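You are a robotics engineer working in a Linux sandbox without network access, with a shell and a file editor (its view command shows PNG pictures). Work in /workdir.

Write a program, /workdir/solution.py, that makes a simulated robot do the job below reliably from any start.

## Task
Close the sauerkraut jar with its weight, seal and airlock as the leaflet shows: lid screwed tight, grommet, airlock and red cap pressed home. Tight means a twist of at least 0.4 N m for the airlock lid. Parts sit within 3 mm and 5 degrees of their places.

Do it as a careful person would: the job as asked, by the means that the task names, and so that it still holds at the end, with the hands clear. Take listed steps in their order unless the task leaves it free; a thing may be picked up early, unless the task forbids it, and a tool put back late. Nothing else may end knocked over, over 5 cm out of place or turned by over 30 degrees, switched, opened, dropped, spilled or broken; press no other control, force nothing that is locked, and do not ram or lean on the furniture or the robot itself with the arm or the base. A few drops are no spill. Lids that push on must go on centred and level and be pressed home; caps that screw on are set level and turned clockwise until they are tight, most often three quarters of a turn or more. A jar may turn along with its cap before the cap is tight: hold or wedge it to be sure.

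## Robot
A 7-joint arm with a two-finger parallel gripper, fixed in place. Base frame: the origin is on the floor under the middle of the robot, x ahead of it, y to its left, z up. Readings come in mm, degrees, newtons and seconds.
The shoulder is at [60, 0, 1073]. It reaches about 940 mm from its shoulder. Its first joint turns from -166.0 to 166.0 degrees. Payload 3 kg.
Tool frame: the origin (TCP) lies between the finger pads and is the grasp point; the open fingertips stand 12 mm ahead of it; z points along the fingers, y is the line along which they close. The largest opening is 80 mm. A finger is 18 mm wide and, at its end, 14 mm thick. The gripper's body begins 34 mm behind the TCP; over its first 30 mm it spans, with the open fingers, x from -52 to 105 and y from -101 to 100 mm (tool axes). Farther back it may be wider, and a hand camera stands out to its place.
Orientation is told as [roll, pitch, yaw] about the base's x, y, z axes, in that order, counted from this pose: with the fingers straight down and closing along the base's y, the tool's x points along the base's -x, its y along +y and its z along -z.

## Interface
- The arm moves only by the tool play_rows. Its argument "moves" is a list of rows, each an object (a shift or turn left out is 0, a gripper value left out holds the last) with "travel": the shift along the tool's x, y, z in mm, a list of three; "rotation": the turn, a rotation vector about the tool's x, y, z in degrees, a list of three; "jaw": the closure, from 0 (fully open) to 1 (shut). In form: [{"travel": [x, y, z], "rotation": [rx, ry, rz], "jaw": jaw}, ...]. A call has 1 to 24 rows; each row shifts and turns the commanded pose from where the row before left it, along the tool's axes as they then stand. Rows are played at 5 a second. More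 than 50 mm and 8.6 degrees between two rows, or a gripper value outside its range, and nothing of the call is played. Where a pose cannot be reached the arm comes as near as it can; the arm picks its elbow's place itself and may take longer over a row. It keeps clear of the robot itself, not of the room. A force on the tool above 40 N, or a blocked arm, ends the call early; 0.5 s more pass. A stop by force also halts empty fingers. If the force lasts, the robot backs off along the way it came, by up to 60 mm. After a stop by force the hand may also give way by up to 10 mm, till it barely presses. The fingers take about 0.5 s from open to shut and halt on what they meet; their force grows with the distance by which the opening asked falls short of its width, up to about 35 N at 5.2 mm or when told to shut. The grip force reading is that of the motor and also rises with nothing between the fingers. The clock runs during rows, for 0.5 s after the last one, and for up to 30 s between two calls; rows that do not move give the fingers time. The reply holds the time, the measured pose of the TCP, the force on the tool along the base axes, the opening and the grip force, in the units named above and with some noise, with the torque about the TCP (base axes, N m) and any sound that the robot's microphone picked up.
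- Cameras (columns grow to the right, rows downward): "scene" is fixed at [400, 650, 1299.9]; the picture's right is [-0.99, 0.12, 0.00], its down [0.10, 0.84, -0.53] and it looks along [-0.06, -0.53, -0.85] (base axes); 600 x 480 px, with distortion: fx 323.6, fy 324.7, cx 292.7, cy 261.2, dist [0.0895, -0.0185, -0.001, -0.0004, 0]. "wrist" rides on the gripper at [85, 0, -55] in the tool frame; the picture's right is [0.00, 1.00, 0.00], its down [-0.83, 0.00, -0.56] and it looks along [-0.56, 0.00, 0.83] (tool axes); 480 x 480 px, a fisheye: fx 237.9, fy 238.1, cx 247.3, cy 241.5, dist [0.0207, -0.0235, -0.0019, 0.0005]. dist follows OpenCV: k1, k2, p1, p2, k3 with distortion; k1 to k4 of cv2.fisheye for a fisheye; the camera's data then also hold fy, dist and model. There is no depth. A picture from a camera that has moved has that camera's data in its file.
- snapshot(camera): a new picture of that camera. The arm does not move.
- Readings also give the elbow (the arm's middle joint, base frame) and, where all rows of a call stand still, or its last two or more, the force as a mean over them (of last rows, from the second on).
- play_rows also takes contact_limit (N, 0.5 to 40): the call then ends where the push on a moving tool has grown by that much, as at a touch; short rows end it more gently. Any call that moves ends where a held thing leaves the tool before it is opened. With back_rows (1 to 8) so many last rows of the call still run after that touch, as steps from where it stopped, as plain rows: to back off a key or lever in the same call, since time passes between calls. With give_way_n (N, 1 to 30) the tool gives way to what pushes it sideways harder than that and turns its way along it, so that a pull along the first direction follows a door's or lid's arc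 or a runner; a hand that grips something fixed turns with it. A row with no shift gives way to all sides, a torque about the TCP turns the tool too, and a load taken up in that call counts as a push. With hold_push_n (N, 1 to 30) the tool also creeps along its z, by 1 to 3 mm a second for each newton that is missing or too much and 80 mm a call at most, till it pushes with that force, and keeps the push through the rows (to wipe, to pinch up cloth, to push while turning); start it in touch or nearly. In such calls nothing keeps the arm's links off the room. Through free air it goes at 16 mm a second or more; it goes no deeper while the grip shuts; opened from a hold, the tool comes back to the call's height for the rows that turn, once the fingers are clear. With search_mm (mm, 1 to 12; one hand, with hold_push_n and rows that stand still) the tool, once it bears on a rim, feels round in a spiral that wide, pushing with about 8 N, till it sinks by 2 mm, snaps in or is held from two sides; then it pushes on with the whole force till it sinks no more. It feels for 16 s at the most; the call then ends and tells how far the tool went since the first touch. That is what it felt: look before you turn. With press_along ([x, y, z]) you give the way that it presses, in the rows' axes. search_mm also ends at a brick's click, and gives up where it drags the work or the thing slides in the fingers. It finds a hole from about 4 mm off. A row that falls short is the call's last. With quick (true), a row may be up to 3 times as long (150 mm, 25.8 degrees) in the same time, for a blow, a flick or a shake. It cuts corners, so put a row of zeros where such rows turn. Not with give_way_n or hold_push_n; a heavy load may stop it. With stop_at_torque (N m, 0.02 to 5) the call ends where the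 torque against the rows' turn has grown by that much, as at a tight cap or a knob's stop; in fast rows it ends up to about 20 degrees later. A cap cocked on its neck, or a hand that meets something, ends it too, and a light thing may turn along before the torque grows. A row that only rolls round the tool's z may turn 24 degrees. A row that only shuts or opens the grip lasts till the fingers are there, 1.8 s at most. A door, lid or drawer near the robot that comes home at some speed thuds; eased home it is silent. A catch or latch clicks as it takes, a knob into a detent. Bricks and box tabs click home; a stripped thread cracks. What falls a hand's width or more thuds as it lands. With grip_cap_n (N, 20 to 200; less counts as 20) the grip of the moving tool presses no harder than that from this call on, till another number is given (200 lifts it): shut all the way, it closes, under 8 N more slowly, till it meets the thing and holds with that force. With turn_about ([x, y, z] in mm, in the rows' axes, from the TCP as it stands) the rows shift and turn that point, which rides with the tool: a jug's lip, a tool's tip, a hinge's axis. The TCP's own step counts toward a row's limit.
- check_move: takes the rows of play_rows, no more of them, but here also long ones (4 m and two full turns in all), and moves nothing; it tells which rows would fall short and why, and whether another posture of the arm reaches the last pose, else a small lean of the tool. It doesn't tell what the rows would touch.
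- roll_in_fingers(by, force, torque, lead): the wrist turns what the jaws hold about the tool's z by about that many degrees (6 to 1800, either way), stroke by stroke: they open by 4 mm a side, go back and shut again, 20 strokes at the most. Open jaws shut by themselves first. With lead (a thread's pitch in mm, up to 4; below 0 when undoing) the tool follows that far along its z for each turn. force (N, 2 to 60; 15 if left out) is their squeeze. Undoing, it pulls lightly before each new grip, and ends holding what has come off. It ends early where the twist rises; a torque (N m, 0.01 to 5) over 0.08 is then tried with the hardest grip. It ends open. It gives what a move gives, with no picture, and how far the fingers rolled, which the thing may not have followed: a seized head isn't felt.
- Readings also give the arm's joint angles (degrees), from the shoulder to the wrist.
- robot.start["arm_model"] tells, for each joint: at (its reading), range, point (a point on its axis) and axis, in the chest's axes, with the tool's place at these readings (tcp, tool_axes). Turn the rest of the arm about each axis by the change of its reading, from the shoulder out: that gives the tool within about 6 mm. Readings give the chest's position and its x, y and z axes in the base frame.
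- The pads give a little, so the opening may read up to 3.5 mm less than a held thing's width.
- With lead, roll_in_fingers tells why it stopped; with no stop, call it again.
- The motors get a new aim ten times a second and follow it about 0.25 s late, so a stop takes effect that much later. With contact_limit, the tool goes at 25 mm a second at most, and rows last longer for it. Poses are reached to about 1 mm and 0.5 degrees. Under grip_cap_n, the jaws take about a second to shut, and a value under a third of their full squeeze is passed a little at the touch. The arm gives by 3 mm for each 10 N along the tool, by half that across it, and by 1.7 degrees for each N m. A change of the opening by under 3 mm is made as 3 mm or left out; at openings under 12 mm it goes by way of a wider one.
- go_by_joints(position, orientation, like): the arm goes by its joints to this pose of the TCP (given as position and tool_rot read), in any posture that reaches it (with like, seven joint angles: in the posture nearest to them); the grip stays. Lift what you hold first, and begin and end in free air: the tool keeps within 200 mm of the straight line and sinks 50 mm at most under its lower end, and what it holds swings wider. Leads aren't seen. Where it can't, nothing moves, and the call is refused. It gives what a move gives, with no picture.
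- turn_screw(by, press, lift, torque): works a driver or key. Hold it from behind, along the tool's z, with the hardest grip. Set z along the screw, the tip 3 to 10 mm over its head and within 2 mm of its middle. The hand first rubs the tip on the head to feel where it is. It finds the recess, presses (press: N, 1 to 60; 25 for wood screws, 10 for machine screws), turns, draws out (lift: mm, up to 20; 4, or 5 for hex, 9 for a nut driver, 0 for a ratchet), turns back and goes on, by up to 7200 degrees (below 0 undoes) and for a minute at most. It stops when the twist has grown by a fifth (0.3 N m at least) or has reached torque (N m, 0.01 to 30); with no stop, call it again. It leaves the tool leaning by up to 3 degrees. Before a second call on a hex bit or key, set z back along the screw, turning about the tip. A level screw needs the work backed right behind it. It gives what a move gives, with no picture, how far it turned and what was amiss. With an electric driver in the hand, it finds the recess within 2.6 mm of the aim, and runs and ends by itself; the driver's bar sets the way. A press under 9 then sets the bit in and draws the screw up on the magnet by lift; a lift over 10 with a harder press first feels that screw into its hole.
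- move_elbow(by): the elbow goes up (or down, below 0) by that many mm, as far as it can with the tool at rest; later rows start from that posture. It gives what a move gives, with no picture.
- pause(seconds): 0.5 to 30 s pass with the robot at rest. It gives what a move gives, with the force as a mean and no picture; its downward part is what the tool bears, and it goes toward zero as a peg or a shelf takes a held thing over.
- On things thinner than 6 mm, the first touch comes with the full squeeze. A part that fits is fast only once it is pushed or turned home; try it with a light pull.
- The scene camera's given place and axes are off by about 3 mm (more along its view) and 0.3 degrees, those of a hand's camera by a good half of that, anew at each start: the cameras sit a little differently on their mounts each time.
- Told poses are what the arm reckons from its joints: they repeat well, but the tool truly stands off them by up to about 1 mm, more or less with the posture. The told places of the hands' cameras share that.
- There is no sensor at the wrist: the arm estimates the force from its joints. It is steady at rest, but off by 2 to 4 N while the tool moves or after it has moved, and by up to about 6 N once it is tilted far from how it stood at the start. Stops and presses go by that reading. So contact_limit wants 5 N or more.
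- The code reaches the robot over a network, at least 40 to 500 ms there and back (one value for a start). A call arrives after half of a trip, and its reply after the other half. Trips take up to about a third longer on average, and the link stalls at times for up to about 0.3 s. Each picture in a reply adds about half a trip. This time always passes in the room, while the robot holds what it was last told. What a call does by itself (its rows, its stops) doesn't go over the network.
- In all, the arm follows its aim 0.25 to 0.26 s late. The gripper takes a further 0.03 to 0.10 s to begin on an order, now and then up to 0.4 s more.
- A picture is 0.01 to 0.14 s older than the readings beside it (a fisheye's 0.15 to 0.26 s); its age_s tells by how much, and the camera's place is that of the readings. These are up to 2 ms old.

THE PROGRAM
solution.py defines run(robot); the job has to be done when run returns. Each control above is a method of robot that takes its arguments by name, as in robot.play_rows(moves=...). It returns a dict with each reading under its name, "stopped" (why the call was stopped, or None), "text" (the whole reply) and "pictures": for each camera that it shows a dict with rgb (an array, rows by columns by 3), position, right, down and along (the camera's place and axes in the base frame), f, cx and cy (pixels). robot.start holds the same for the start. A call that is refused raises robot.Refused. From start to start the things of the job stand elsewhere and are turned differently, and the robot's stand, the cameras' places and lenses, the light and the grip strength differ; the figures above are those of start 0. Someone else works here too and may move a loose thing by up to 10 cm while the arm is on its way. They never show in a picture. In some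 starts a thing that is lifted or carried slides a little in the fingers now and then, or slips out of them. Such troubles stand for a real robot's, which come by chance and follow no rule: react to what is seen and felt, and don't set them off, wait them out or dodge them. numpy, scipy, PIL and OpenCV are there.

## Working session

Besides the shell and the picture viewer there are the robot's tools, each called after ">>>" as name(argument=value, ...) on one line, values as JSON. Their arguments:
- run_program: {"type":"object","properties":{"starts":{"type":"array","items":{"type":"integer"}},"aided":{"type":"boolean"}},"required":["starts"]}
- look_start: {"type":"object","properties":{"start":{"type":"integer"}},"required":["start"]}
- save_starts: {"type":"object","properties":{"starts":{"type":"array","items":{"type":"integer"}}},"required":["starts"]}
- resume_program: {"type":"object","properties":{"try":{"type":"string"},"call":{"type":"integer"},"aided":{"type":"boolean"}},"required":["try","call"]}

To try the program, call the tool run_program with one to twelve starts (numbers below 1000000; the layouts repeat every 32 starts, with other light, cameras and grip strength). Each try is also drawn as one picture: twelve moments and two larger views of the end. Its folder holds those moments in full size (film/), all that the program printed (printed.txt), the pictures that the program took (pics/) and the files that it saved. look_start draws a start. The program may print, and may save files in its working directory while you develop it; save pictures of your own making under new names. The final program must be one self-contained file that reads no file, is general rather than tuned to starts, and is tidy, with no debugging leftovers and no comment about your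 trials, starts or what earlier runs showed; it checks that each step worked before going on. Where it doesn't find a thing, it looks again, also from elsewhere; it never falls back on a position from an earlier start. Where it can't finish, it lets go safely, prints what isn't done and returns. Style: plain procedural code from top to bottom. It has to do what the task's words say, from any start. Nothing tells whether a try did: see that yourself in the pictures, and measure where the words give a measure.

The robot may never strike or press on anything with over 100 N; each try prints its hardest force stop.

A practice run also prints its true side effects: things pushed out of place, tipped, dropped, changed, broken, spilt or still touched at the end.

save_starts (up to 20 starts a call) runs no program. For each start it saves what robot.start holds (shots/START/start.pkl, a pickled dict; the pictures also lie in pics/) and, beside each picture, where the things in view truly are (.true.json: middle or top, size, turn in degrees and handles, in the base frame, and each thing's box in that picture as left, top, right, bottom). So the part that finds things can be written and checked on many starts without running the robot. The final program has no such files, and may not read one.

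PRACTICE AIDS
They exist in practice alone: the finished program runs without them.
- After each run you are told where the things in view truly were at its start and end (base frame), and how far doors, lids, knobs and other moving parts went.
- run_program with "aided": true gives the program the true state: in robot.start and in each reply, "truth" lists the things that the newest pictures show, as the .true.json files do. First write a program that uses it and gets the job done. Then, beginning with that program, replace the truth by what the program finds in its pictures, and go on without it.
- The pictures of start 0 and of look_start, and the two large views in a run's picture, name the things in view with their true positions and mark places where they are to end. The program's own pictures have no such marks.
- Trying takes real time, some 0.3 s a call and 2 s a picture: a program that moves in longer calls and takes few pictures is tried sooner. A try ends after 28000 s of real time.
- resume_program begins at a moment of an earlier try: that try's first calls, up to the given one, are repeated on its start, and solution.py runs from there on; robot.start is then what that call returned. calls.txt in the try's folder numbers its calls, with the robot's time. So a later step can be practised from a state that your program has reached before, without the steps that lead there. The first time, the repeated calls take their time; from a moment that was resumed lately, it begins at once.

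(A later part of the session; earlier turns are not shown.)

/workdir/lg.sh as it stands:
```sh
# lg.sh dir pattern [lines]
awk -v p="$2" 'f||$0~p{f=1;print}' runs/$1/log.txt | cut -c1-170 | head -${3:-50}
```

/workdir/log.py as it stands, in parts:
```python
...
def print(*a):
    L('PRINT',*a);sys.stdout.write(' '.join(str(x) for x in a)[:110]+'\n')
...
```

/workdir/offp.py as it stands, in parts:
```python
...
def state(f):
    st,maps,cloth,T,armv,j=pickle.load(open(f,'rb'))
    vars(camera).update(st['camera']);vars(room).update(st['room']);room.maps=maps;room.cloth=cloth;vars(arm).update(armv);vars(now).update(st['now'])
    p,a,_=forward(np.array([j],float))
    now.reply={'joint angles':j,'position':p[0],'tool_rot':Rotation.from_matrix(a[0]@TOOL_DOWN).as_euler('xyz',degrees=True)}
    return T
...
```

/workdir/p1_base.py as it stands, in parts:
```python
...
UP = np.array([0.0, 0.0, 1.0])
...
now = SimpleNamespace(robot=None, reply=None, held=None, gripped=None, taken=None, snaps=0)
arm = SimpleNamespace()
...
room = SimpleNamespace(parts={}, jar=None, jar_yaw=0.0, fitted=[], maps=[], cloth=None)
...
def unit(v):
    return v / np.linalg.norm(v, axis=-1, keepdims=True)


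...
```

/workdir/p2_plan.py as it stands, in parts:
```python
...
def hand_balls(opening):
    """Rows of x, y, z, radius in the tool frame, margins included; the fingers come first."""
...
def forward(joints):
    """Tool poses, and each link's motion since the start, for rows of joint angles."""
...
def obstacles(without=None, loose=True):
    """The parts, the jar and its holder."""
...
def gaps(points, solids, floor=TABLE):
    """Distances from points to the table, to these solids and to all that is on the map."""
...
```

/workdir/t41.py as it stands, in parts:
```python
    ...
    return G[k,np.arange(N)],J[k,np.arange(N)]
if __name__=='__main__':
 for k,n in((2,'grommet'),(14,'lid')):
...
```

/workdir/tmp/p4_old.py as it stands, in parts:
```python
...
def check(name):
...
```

>>> run_program(starts=[160,134,135,142,145,157], aided=true)

```text
start 160: the program ran to its end; ended at 916 s after 570 calls; force stops 1, the hardest at 40 N; side effects: none; picture: runs/027_start160/film.png
truly, at the start (base frame, mm): glass pickling weight middle [829.0, 187.0, 758.0], turned -85.0 degrees; jar seal middle [760.0, 427.0, 746.0], turned -129.0 degrees; airlock float middle [666.0, 476.0, 765.0], turned 8.0 degrees; airlock lid middle [648.0, -45.0, 758.0], turned -5.0 degrees; rubber grommet middle [722.0, 192.0, 749.0], turned -58.0 degrees; airlock body middle [736.0, 291.0, 760.0], turned 50.0 degrees; airlock cap middle [408.0, 347.0, 746.0], turned -100.0 degrees; sauerkraut jar middle [645.0, 200.0, 832.0], turned -90.0 degrees
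truly, at the end (base frame, mm): glass pickling weight middle [645.0, 199.0, 884.0], turned -89.0 degrees; airlock lid middle [645.0, 200.0, 921.0], turned -165.0 degrees; rubber grommet middle [645.0, 200.0, 940.0], turned -52.0 degrees; airlock body middle [645.0, 200.0, 974.0], turned 137.0 degrees; airlock cap middle [645.0, 200.0, 1013.0], turned -129.0 degrees; sauerkraut jar middle [645.0, 200.0, 832.0], turned -94.0 degrees
Trouble with the grommet: the fingers met something on their way to the grommet
Trouble with the grommet: the fingers met something on their way to the grommet
Trouble with the grommet: stopped in row 8: the force on the tool passed its limit at 40 N (the readings are f
Trouble with the grommet: the fingers met something on their way to the grommet
The jar is closed

start 134: the program ran to its end; ended at 1092 s after 684 calls; force stops 0; side effects: none; picture: runs/027_start134/film.png
truly, at the start (base frame, mm): glass pickling weight middle [740.0, 369.0, 758.0], turned 132.0 degrees; jar seal middle [786.0, 208.0, 746.0], turned 143.0 degrees; airlock float middle [648.0, 318.0, 765.0], turned 125.0 degrees; airlock lid middle [638.0, -138.0, 758.0], turned -121.0 degrees; rubber grommet middle [612.0, 26.0, 757.0], turned 90.0 degrees; airlock body middle [800.0, -203.0, 757.0], turned -74.0 degrees; airlock cap middle [560.0, 347.0, 746.0], turned -127.0 degrees; sauerkraut jar middle [595.0, 100.0, 832.0], turned -90.0 degrees
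truly, at the end (base frame, mm): glass pickling weight middle [596.0, 100.0, 884.0], turned 112.0 degrees; airlock lid middle [595.0, 100.0, 921.0], turned 78.0 degrees; airlock body middle [595.0, 100.0, 974.0], turned -44.0 degrees; airlock cap middle [595.0, 100.0, 1013.0], turned -157.0 degrees; sauerkraut jar middle [595.0, 100.0, 832.0], turned -95.0 degrees
Trouble with the grommet: stopped in row 8: the force on the tool changed by as much as was asked; the command
Trouble with the grommet: the grommet has moved
The jar is closed

start 135: the program ran to its end; ended at 974 s after 518 calls; force stops 0; side effects: none; picture: runs/027_start135/film.png
truly, at the start (base frame, mm): glass pickling weight middle [488.0, 362.0, 758.0], turned -52.0 degrees; jar seal middle [725.0, 331.0, 746.0], turned -151.0 degrees; airlock float middle [556.0, 469.0, 765.0], turned 106.0 degrees; airlock lid middle [602.0, -20.0, 758.0], turned -36.0 degrees; airlock body middle [746.0, 223.0, 757.0], turned -94.0 degrees; airlock cap middle [617.0, 361.0, 746.0], turned -1.0 degrees; sauerkraut jar middle [595.0, 200.0, 832.0], turned -90.0 degrees
truly, at the end (base frame, mm): glass pickling weight middle [595.0, 199.0, 884.0], turned -72.0 degrees; airlock lid middle [595.0, 200.0, 921.0], turned 162.0 degrees; airlock body middle [595.0, 200.0, 974.0], turned -49.0 degrees; airlock cap middle [595.0, 200.0, 1013.0], turned -1.0 degrees; sauerkraut jar middle [595.0, 200.0, 832.0], turned -95.0 degrees; drying block middle [790.0, 61.0, 752.0], turned -110.0 degrees
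Trouble with the lid: the lid has moved
The jar is closed

start 142: the program ran to its end; ended at 753 s after 476 calls; force stops 0; side effects: none; picture: runs/027_start142/film.png
truly, at the start (base frame, mm): glass pickling weight middle [8.0, 681.0, 758.0], turned -169.0 degrees; jar seal middle [143.0, 551.0, 746.0], turned -59.0 degrees; airlock float middle [243.0, 770.0, 765.0], turned -74.0 degrees; airlock lid middle [362.0, 796.0, 758.0], turned 176.0 degrees; rubber grommet middle [237.0, 631.0, 749.0], turned -41.0 degrees; airlock body middle [500.0, 652.0, 757.0], turned -166.0 degrees; airlock cap middle [171.0, 797.0, 746.0], turned -91.0 degrees; sauerkraut jar middle [350.0, 645.0, 832.0], turned 0.0 degrees
truly, at the end (base frame, mm): glass pickling weight middle [351.0, 646.0, 884.0], turned 156.0 degrees; airlock lid middle [350.0, 645.0, 921.0], turned -30.0 degrees; rubber grommet middle [350.0, 645.0, 940.0], turned -53.0 degrees; airlock body middle [350.0, 645.0, 974.0], turned 163.0 degrees; airlock cap middle [350.0, 645.0, 1013.0], turned -106.0 degrees; sauerkraut jar middle [350.0, 645.0, 832.0], turned -5.0 degrees
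The jar is closed

start 145: the program ran to its end; ended at 829 s after 485 calls; force stops 0; side effects: none; picture: runs/027_start145/film.png
truly, at the start (base frame, mm): glass pickling weight middle [439.0, 172.0, 758.0], turned -64.0 degrees; jar seal middle [805.0, 74.0, 746.0], turned -26.0 degrees; airlock float middle [744.0, 222.0, 765.0], turned 72.0 degrees; airlock lid middle [550.0, -82.0, 758.0], turned -69.0 degrees; rubber grommet middle [835.0, -172.0, 749.0], turned 87.0 degrees; airlock body middle [683.0, 50.0, 757.0], turned 93.0 degrees; airlock cap middle [526.0, 265.0, 746.0], turned 164.0 degrees; sauerkraut jar middle [595.0, 100.0, 832.0], turned -90.0 degrees
truly, at the end (base frame, mm): glass pickling weight middle [595.0, 99.0, 884.0], turned 7.0 degrees; airlock lid middle [595.0, 100.0, 921.0], turned 114.0 degrees; rubber grommet middle [595.0, 100.0, 940.0], turned 34.0 degrees; airlock body middle [595.0, 100.0, 974.0], turned -108.0 degrees; airlock cap middle [595.0, 100.0, 1013.0], turned 149.0 degrees; sauerkraut jar middle [595.0, 100.0, 832.0], turned -94.0 degrees
The jar is closed

start 157: the program ran to its end; ended at 955 s after 526 calls; force stops 0; side effects: none; picture: runs/027_start157/film.png
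truly, at the start (base frame, mm): glass pickling weight middle [411.0, 282.0, 758.0], turned 19.0 degrees; jar seal middle [649.0, 547.0, 746.0], turned 145.0 degrees; airlock float middle [474.0, 588.0, 765.0], turned 172.0 degrees; airlock lid middle [664.0, 296.0, 758.0], turned 61.0 degrees; rubber grommet middle [565.0, 620.0, 749.0], turned -129.0 degrees; airlock body middle [684.0, 426.0, 757.0], turned 139.0 degrees; airlock cap middle [357.0, 631.0, 746.0], turned -139.0 degrees
truly, at the end (base frame, mm): airlock lid middle [492.0, 421.0, 921.0], turned -111.0 degrees; airlock body middle [492.0, 420.0, 974.0], turned -118.0 degrees; airlock cap middle [492.0, 420.0, 1013.0], turned -94.0 degrees; sauerkraut jar middle [492.0, 421.0, 832.0], turned -46.0 degrees
Trouble with the body: the fingers met something on their way to the body
The jar is closed
```

```bash
cd /workdir
for s in 160 134 135 142 145 157; do echo == $s; grep -E "PRINT|END|>> shove|HEARD|twist" runs/027_start$s/log.txt | sed -E 's/ \. \[.*HEARD/ HEARD/' | cut -c1-190 | tr '\n' ';' ; echo; done
```

```text
== 160
[192 299s]  twist 0.00;[198 312s]  twist 0.00;[212 331s]  twist 0.88;[245 383s] PRINT Trouble with the grommet: the fingers met something on their way to the grommet;[266 422s] PRINT Trouble with the grommet: the fingers met something on their way to the grommet;[281 448s] >> shove grommet;[283 462s] PRINT Trouble with the grommet: stopped in row 8: the force on the tool passed its limit at 40 N (the readings are from after the stop); the commanded pose is now the measured one;[304 501s] PRINT Trouble with the grommet: the fingers met something on their way to the grommet;[340 560s]  HEARD snap STOP row 8: it sank and bears again, or is held from two sides; ;[367 604s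] >> shove body;[441 732s]  HEARD snap ;[557 898s]  HEARD snap ;[570 916s] PRINT The jar is closed;[570 916s] END real 829 cpu 108 snaps 3 weight[ 0 -1 884]0 seal[ 0  0 912]0 float[ 0  0 983]0 lid[ 0  0 921]0 grommet[ 0  0 940]0 body[ 0  0 974]0 cap[  0  0 1013]0;
== 134
[207 323s]  twist 0.22;[213 337s]  twist 0.00;[235 364s]  twist 0.66;[243 375s]  twist 1.03;[270 417s] >> shove grommet;[274 432s] PRINT Trouble with the grommet: stopped in row 8: the force on the tool changed by as much as was asked; the commanded pose now lies on the row's line, as far along as the tool go;[336 541s] PRINT Trouble with the grommet: the grommet has moved;[422 683s] >> shove grommet;[485 790s]  HEARD snap ;[555 900s]  HEARD snap ;[671 1074s]  HEARD snap ;[684 1092s] PRINT The jar is closed;[684 1092s] END real 1006 cpu 126 snaps 3 weight[ 1  0 884]0 seal[ 0 -1 912]0 float[ 0  0 983]0 lid[ 0  0 921]0 grommet[ 0  0 940]0 body[ 0  0 974]0 cap[  0  0 1013]0;
== 135
[159 312s] PRINT Trouble with the lid: the lid has moved;[227 444s]  twist 0.00;[233 463s]  twist 0.00;[251 491s]  twist 0.81;[320 615s]  HEARD snap ;[388 741s]  HEARD snap ;[504 948s]  HEARD snap, pop ;[505 951s]  HEARD snap ;[518 973s] PRINT The jar is closed;[518 973s] END real 878 cpu 82 snaps 3 weight[ 0 -1 884]0 seal[ 1  0 912]0 float[ 0  0 983]0 lid[ 0  0 921]0 body[ 0  0 974]0 cap[  0  0 1013]0 grommet[ 0  0 941]0;
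== 142
[153 241s] >> shove lid;[215 354s]  twist 0.00;[221 373s]  twist 0.00;[232 388s]  twist 0.85;[280 463s]  HEARD snap STOP row 8: it sank and bears again, or is held from two sides; ;[347 565s]  HEARD snap ;[463 735s]  HEARD snap ;[476 752s] PRINT The jar is closed;[476 752s] END real 709 cpu 87 snaps 3 weight[ 1  1 884]0 seal[ 0  0 912]0 float[ 0  1 983]0 lid[ 0  0 921]0 grommet[ 0  0 940]0 body[ 0  0 974]0 cap[  0  0 1013]0;
== 145
[191 333s]  twist 0.00;[197 350s]  twist 0.00;[218 377s]  twist 0.83;[287 491s]  HEARD snap ;[357 624s]  HEARD snap ;[472 808s]  HEARD snap ;[485 829s] PRINT The jar is closed;[485 829s] END real 808 cpu 77 snaps 3 weight[ 0 -1 884]0 seal[ -1  0 912]0 float[ 1 -2 983]0 lid[ 0  0 921]0 grommet[ 0  0 940]0 body[ 0  0 974]0 cap[  0  0 1013]0;
== 157
[192 338s]  twist 0.00;[198 353s]  twist 0.00;[217 379s]  twist 0.93;[265 461s]  HEARD snap STOP row 8: it sank and bears again, or is held from two sides; ;[292 507s] >> shove body;[319 572s] PRINT Trouble with the body: the fingers met something on their way to the body;[334 602s] >> shove body;[397 744s]  HEARD snap ;[513 934s]  HEARD snap ;[526 955s] PRINT The jar is closed;[526 955s] END real 872 cpu 100 snaps 3 weight[ 0 -1 884]0 seal[ 0  0 912]0 float[ 0  0 983]0 lid[ 0  0 921]0 grommet[ 0  0 941]0 body[ 0 -1 974]0 cap[  0  -1 1013]0;
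```

```bash
cd /workdir; sh lg.sh 027_start160 ">> assemble grommet" 62
```

```text
[225 348s] >> assemble grommet
[227 350s]  plan 0.9s n=215 cost 26 gap 37 slant 30 joints False [  3.  51.  3.  74.  26.  70. -127.]
[233 362s]  plan 1.0s n=199 cost 36 gap 41 slant 15 joints False [ 13.  56.  9.  55. -10.  84. -189.]
[237 369s]  found v35 grommet 0.74 [721. 191. 749.] err [-0.6 -1.1 0. ] tilt 0.0/0
[239 374s]  plan 0.2s n=0
[239 374s]  plan 0.2s n=4 cost 65 gap 1 slant 30 joints False [  9.  72.  7.  46.  7.  89. -154.]
[239 374s] >> pick grommet
[244 381s]  fit pick grommet v36 score 0.51 moved [-0.9 0.4 0. ] 0.0deg err [-1.5 -0.7 0.1] tilt 0.0/0
[245 383s]  . [725.1 190.4 786.5] F [ 0.8 -1.9 -0.8] Tz 0.09 29.4 [ 77 -8 749] 0  STOP row 8: the force on the tool changed by as much as was aske
[245 383s] PRINT Trouble with the grommet: the fingers met something on their way to the grommet
[245 383s] >> back_off grommet
[248 387s]  plan 0.7s n=185 cost 23 gap 37 slant 30 joints False [  1.  52.  6.  74.  24.  70. -126.]
[254 396s]  plan 0.9s n=200 cost 35 gap 27 slant 15 joints False [ 21. 50. -15. 68. 22. 77. 32.]
[258 404s]  found v38 grommet 0.73 [721. 191. 749.] err [-0.6 -1.  0.4] tilt 0.0/0
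[260 409s]  plan 0.2s n=0
[260 409s]  plan 0.2s n=3 cost 70 gap 1 slant 30 joints True [ 11.  72.  3.  46.  10.  89. -155.]
[260 409s] >> pick grommet
[265 419s]  fit pick grommet v39 score 0.51 moved [-0.1 0.2 0. ] 0.0deg err [-0.7 -0.8 0.4] tilt 0.0/0
[266 422s]  . [726.1 189.7 785.6] F [ 1.2 0.6 -0.7] Tz 0.05 29.4 [ 77 -8 749] 0  STOP row 7: the force on the tool changed by as much as was aske
[266 422s] PRINT Trouble with the grommet: the fingers met something on their way to the grommet
[266 422s] >> back_off grommet
[269 426s]  plan 0.9s n=178 cost 23 gap 38 slant 30 joints False [  1.  52.  7.  74.  23.  69. -126.]
[275 435s]  plan 0.9s n=200 cost 34 gap 28 slant 15 joints False [ 21. 50. -15. 68. 21. 77. 33.]
[279 443s]  found v41 grommet 0.73 [721. 191. 749.] err [-0.8 -0.9 -0.1] tilt 0.0/0
[281 448s]  plan 0.2s n=0
[281 448s]  plan 0.2s n=3 cost 71 gap 1 slant 30 joints True [ 11.  72.  3.  46.  10.  89. -155.]
[281 448s] >> shove grommet
[281 448s]  plan 0.3s n=9 cost 87 gap 1 slant 25 joints True [ 18.  77.  1.  37.  2.  91. -174.]
[281 448s]  plan 0.6s n=42 cost 104 gap 6 slant 26 joints True [ 14.  76.  0.  39.  1.  91. -178.]
[283 462s]  . [715.1 224.9 858.3] F [ 3. -0.9 -3. ] Tz 0.16 79.4 [ 77 -8 749] 0  STOP row 8: the force on the tool passed its limit at 40 N (the 
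[283 462s] PRINT Trouble with the grommet: stopped in row 8: the force on the tool passed its limit at 40 N (the readings are from after the stop); the commanded pose is 
[283 462s] >> back_off grommet
[286 465s]  plan 0.9s n=216 cost 24 gap 37 slant 30 joints False [  7.  52.  -2.  74.  30.  71. -129.]
[292 475s]  plan 1.0s n=186 cost 35 gap 27 slant 15 joints False [ 26. 51. -24. 67. 28. 78. 30.]
[296 484s]  found v43 grommet 0.72 [721. 191. 749.] err [-0.7 -0.8 0.2] tilt 0.0/0
[298 489s]  plan 0.2s n=0
[298 489s]  plan 0.2s n=3 cost 71 gap 1 slant 30 joints True [ 11.  72.  3.  46.  10.  89. -155.]
[298 489s] >> pick grommet
[303 499s]  fit pick grommet v44 score 0.51 moved [-0.6 0.1 0. ] 0.0deg err [-1.3 -0.7 0.2] tilt 0.0/0
[304 501s]  . [725.9 189.6 781.1] F [ 2.1 -2.1 -3.2] Tz 0.18 29.4 [ 77 -8 749] 0  STOP row 8: the force on the tool changed by as much as was aske
[304 501s] PRINT Trouble with the grommet: the fingers met something on their way to the grommet
[304 501s] >> back_off grommet
[307 506s]  plan 0.8s n=195 cost 23 gap 37 slant 30 joints False [  1.  52.  6.  74.  24.  70. -126.]
[313 514s]  plan 1.0s n=200 cost 35 gap 28 slant 15 joints False [ 21. 50. -16. 68. 22. 77. 32.]
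[317 522s]  found v46 grommet 0.72 [721. 191. 749.] err [-0.9 -0.9 0.3] tilt 0.0/0
[319 527s]  plan 0.2s n=0
[319 527s]  plan 0.3s n=3 cost 71 gap 1 slant 30 joints True [ 11.  72.  3.  46.  10.  89. -155.]
[319 527s] >> pick grommet
[324 537s]  fit pick grommet v47 score 0.52 moved [-0.2 0.2 0. ] 0.0deg err [-1.1 -0.8 0.3] tilt 0.0/0
[326 541s]  shut 12.5 43.6
[328 542s]  fit see_held grommet v48 score 0.21 moved [ 0.3 -0.1 0.6] 0.0deg err [-0.6 -0.9 -0.1] tilt 0.2/1
[329 544s] >> put_on grommet
[331 547s]  plan 0.4s n=78 cost 1 gap 44 slant 30 joints False [  8.  36.  8.  81.  10.  89. -152.]
[335 551s]  fit see_held grommet v49 score 0.31 moved [ 0.2 -0.1 0.3] 1.3deg err [ 0.3 -0.2 -0. ] tilt 1.3/1
[335 551s]  held grommet slide [0. 0. 0.] 0.0deg 12.5 err [ 0.2 -0.4 -0.5] tilt 0.2/1
[339 556s]  . [650.4 198.1 966. ] F [ 3. -1.6 -0.9] Tz 0.24 21.8 [ 1  0 948] 3  STOP row 8: the force on the tool changed by as much as was aske
[340 560s]  . [649.5 198.1 958. ] F [-2.7 -2.1 -0.2] Tz 0.17 21.8 [ 0  0 941] 0 {'hold_push_n': 28, 'search_mm': 5} HEARD snap STOP row 8: it sank and bears again, or is 
[340 560s] >> let_go grommet foot [ -1.  0.2 190.8] err [-0.6 -0.6 -0.7] tilt 0.7/0 true [ 0  0 941]
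[344 566s]  plan 1.0s n=227 cost 15 gap 130 slant 0 joints False [ 14.  13.  6. 104.  -1.  62. -130.]
[349 572s]  plan 1.0s n=220 cost 24 gap 130 slant 0 joints False [ 23. 13. -4. 104.  1. 62. 18.]
[353 580s]  fit see_on_jar grommet v51 score 0.84 moved [ 0.3 -1.  0.9] 3.4deg err [ 0.2 -1.3 0.9] tilt 3.4/0
[353 580s]  fit see_on_jar grommet v51 score 0.84 moved [ 0.1 -0.2 0. ] 0.8deg err [ 0.2 -1.4 0.9] tilt 4.3/0
```

```bash
cd /workdir; cat > t43.py <<'E'
from offp import *
def report(f,op,without):
    T=state(f);j=np.array(now.reply['joint angles']);places,axes,links=forward(j[None])
    P=np.array([links[l][0][0]@c+links[l][1][0] for l,c,_ in arm.balls]);R=np.array([r for _,_,r in arm.balls])
    b=hand_balls(op);H=places[0]+b[:,:3]@axes[0].T
    P=np.vstack([P,H]);R=np.concatenate([R,b[:,3]]);lab=[f'arm{i}' for i in range(len(arm.balls))]+[str(x) for x in b]
    g=gaps(P,obstacles(without))-R
    print(f,j,places[0],'z',axes[0][:,2],'x',axes[0][:,0],'jar',room.jar)
    for k in np.argsort(g)[:4]:print('    ',lab[k],g[k].round(1),P[k]-room.jar,'in tool',(P[k]-places[0])@axes[0])
    for h,r in((162.5,46.5),(182.5,46.5),(199.5,25),(150,54)):
        d=unit((places[0]-207*axes[0][:,2]*.6-room.jar)*[1,1,0]);print('    stack edge',h,'in tool',(room.jar+h*UP+r*d-places[0])@axes[0])
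if __name__=='__main__':
  for f,op in(('245',29),('283',80),('304',29)):report(f'runs/027_start160/s{f}.pkl',op,'grommet')
E
python t43.py; grep -n "go_by_joints\|play_rows" runs/027_start160/calls.txt | sed -n '1,3p' | cut -c1-200; sed -n '281,284p' runs/027_start160/calls.txt | cut -c1-300
```

```text
runs/027_start160/s245.pkl [   8.7   70.     7.    47.     6.9   90.3 -154.2] [725.3 189.8 786.2] z [-0.5  0.1 -0.9] x [ 0.8 -0.2 -0.5] jar [645.3 199.2 740. ]
     [-3.  21.5  5.   7. ] 1.0 [ 69.6 -29.   43.4] in tool [-3.  21.5  5. ]
     [ 3.  21.5  5.   7. ] 5.6 [ 74.6 -30.3  40.3] in tool [ 3.  21.5  5. ]
     [-40.  14. -54.  17.] 7.4 [ 69.4 -21.2 113. ] in tool [-40.  14. -54.]
     [ 0.  22.5 -8.  10. ] 10.2 [ 78.2 -32.3  53.1] in tool [-0.  22.5 -8. ]
    stack edge 162.5 in tool [-87.5   7.5 -83.6]
    stack edge 182.5 in tool [ -97.6    7.5 -100.9]
    stack edge 199.5 in tool [-124.7    9.1 -104.8]
    stack edge 150 in tool [-74.8   6.9 -76.6]
runs/027_start160/s283.pkl [  17.7   60.5    0.7   52.5    2.1   92.2 -173.9] [715.7 224.1 858.2] z [-0.4 -0.1 -0.9] x [ 0.9  0.2 -0.4] jar [645.3 199.2 740. ]
     [-40.  14. -54.  17.] -2.3 [ 60.5   8.5 184.1] in tool [-40.  14. -54.]
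     [-40. -14. -54.  17.] 2.1 [ 54.8  36.  184.1] in tool [-40. -14. -54.]
     [-40.  14. -80.  17.] 19.0 [ 71.4  10.8 207.6] in tool [-40.  14. -80.]
     [-40. -14. -80.  17.] 21.8 [ 65.7  38.2 207.6] in tool [-40. -14. -80.]
    stack edge 162.5 in tool [-44.    6.4 -28.2]
    stack edge 182.5 in tool [-52.5   6.4 -46.3]
    stack edge 199.5 in tool [-79.2   8.1 -52.5]
    stack edge 150 in tool [-31.9   5.8 -20.1]
runs/027_start160/s304.pkl [   9.    70.2    6.5   47.4    7.1   89.4 -154.4] [725.4 189.8 780.5] z [-0.5  0.1 -0.9] x [ 0.8 -0.2 -0.5] jar [645.3 199.2 740. ]
     [-3.  21.5  5.   7. ] 0.7 [ 69.7 -28.9  37.6] in tool [-3.  21.5  5. ]
     [ 3.  21.5  5.   7. ] 5.7 [ 74.7 -30.2  34.6] in tool [ 3.  21.5  5. ]
     [-40.  14. -54.  17.] 7.1 [ 69.  -20.9 107.2] in tool [-40.  14. -54.]
     [ 0.  22.5 -8.  10. ] 7.5 [ 78.2 -32.2  47.4] in tool [-0.  22.5 -8. ]
    stack edge 162.5 in tool [-89.9   7.6 -89.1]
    stack edge 182.5 in tool [ -99.8    7.6 -106.5]
    stack edge 199.5 in tool [-126.9    9.3 -110.5]
    stack edge 150 in tool [-77.1   7.  -82. ]
1:1 0.8 s play_rows
2:2 1.6 s play_rows
3:3 3.8 s play_rows
281 448.1 s play_rows
282 459.5 s go_by_joints
283 461.7 s play_rows
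284 462.9 s play_rows
```

```bash
cd /workdir; sh lg.sh 027_start134 ">> assemble grommet" 100 | grep -v " plan .*n=[0-9][0-9][0-9] " | cut -c1-150 | head -52;  sh lg.sh 027_start157 ">> shove body" 24 | grep -v " plan .*n=[0-9][0-9][0-9] "
```

```text
[256 392s] >> assemble grommet
[268 411s]  found v35 grommet 0.45 [609. 29. 758.] err [-2.9 3.  0.6] tilt 65.7/0
[270 417s]  plan 0.0s n=0
[270 417s]  plan 0.0s n=0
[270 417s] >> shove grommet
[270 417s]  plan 0.2s n=23 cost 134 gap 8 slant 32 joints False [  2.  37.  -6. 115.  61.  41. -133.]
[270 417s]  plan 0.2s n=33 cost 123 gap 13 slant 41 joints True [-16. 36.  7. 117. 29. 60. 26.]
[274 432s]  . [545.5  0.6 785.9] F [2.4 0.8 4. ] Tz 0.49 80.0 [ 17 -74 757] 0  STOP row 8: the force on the tool changed by as much as was aske
[274 432s] PRINT Trouble with the grommet: stopped in row 8: the force on the tool changed by as much as was asked; the commanded pose now lies on the
[274 432s] >> back_off grommet
[287 457s]  found v37 grommet 0.49 [268. 120. 754.] err [-344.2  94.4  -2.6] tilt 58.6/0
[290 464s]  plan 1.0s n=38 cost 26 gap 90 slant 30 joints False [  0.  1.  30. 155.  -1.  55. -179.]
[296 474s]  plan 0.7s n=28 cost 38 gap 145 slant 15 joints False [-29. -55. 85. 166. 59. 63. -65.]
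[300 483s]  found v39 grommet 0.01 [523. 51. 751.] err [-88.8 25.4 -6.1] tilt 59.0/0
[302 487s]  plan 0.2s n=45 cost 4 gap 224 slant 0 joints False [ -23.  28.  -9.  76.  4.  77. -152.]
[306 493s]  plan 0.3s n=33 cost 1 gap 185 slant 0 joints False [ -3.  28.  -1.  76.  0.  77. -150.]
[310 497s]  plan 0.2s n=36 cost 1 gap 179 slant 0 joints False [ 15.  28.  12.  76.  -6.  77. -147.]
[314 504s]  plan 0.3s n=30 cost 1 gap 221 slant 0 joints False [ 33.  29.  24.  76. -12.  77. -144.]
[318 508s]  found v43 grommet 0.62 [611. 32. 750.] err [-1.2 5.8 -6.8] tilt 0.0/0
[329 529s]  found v45 grommet 0.41 [610. 34. 755.] err [-2.2 8. -1.9] tilt 60.5/0
[331 534s]  plan 0.0s n=0
[331 534s]  plan 0.2s n=12 cost 49 gap 3 slant 31 joints False [ -2.  37.  -2. 114.  43.  48. -142.]
[331 534s] >> pick grommet
[336 541s]  fit pick grommet v46 score 0.17 moved [-0.4 0.4 0. ] 0.1deg err [-2.6 8.4 -1.9] tilt 60.5/0
[336 541s] PRINT Trouble with the grommet: the grommet has moved
[336 541s] >> back_off grommet
[349 560s]  found v48 grommet 0.41 [ 285. -101. 755.] err [-326.5 -126.6  -1.6] tilt 61.0/0
[352 566s]  plan 1.0s n=48 cost 26 gap 91 slant 30 joints False [ -15.  2. -11. 153.  3.  55. -178.]
[358 575s]  plan 1.0s n=32 cost 37 gap 146 slant 15 joints False [-54. -15. 33. 168. 15. 41. -6.]
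[362 584s]  found v50 grommet 0.02 [331. 746. 751.] err [-280.7 720.1  -6.1] tilt 59.0/0
[364 589s]  plan 0.3s n=39 cost 4 gap 299 slant 0 joints False [ -45.  29.  21.  76. -10.  77. -145.]
[368 595s]  plan 0.3s n=33 cost 1 gap 185 slant 0 joints False [ -26.  31.  32.  75. -16.  78. -142.]
[372 600s]  plan 0.2s n=36 cost 3 gap 180 slant 0 joints False [ -4.  33.  40.  75. -21.  79. -139.]
[376 604s]  plan 0.2s n=30 cost 4 gap 221 slant 0 joints False [ 18.  36.  47.  75. -26.  80. -137.]
[380 609s]  found v54 grommet 0.69 [610. 31. 750.] err [-1.6 5.1 -6.6] tilt 0.0/0
[391 630s]  found v56 grommet 0.32 [274. -51. 755.] err [-338.5 -77.4  -2.1] tilt 61.9/0
[393 635s]  plan 0.3s n=36 cost 4 gap 202 slant 0 joints False [-75. -25. 41. 133. 17. 67. -14.]
[397 640s]  plan 0.3s n=36 cost 5 gap 200 slant 0 joints False [-60. -29. 50. 133. 24. 69. -19.]
[401 645s]  plan 0.3s n=36 cost 6 gap 200 slant 0 joints False [-41. -36. 56. 132. 31. 72. -25.]
[405 649s]  plan 0.3s n=36 cost 7 gap 221 slant 0 joints True [ 51. -18.  0. 134.  0. 64.  0.]
[409 655s]  found v60 grommet 0.65 [614. 28. 751.] err [ 2.3 1.7 -6.5] tilt 0.0/0
[420 677s]  found v62 grommet 0.62 [612. 27. 757.] err [-0.4 1.4 0. ] tilt 6.0/0
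[422 683s]  plan 0.0s n=0
[422 683s]  plan 0.2s n=5 cost 56 gap 5 slant 34 joints False [  1.  37.  -7. 114.  49.  53. -137.]
[422 683s] >> shove grommet
[441 723s]  found v64 grommet 0.71 [678.  1. 750.] err [-0.1 -0.5 -0.2] tilt 59.0/57
[443 728s]  plan 0.3s n=30 cost 40 gap 7 slant 29 joints False [ 16. 59. -19. 75. 10. 77. -19.]
[443 728s] >> pick grommet
[448 734s]  fit pick grommet v65 score 0.82 moved [ 0.2 0.4 -0. ] 0.3deg err [ 0.1 -0.1 -0.2] tilt 59.0/57
[450 738s]  shut 13.1 33.1
[452 739s]  fit see_held grommet v66 score 0.36 moved [0.6 0.2 1.1] 0.8deg err [ 0.9 -0.3 0.8] tilt 59.8/57
[453 741s] >> put_on grommet
[292 507s] >> shove body
[295 522s]  shut 0.0 31.6
[311 552s]  found v44 body 0.65 [659. 462. 756.] err [ 0.8 -1. -0.9] tilt 90.0/90
[313 557s]  plan 0.0s n=0
[313 557s]  plan 0.2s n=8 cost 74 gap 18 slant 40 joints True [19. 61. 18. 77. 38. 41. 49.]
[313 557s] >> pick body
[318 569s]  fit pick body v45 score 0.66 moved [-0.3 -0.8 -0. ] 0.8deg err [ 0.1 -2.1 -0.9] tilt 90.0/90
[319 572s]  . [661.8 460.7 769.5] F [-1.1 2.6 1.3] Tz -0.2 40.0 [175 47 757] 90  STOP row 10: the force on the tool changed by as much as was ask
[319 572s] PRINT Trouble with the body: the fingers met something on their way to the body
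[319 572s] >> back_off body
[332 597s]  found v47 body 0.53 [665. 466. 757.] err [ 0.1 -2.1 -0.3] tilt 90.0/90
[334 602s]  plan 0.0s n=0
[334 602s]  plan 0.0s n=0
[334 602s] >> shove body
[337 617s]  shut 0.0 31.0
```

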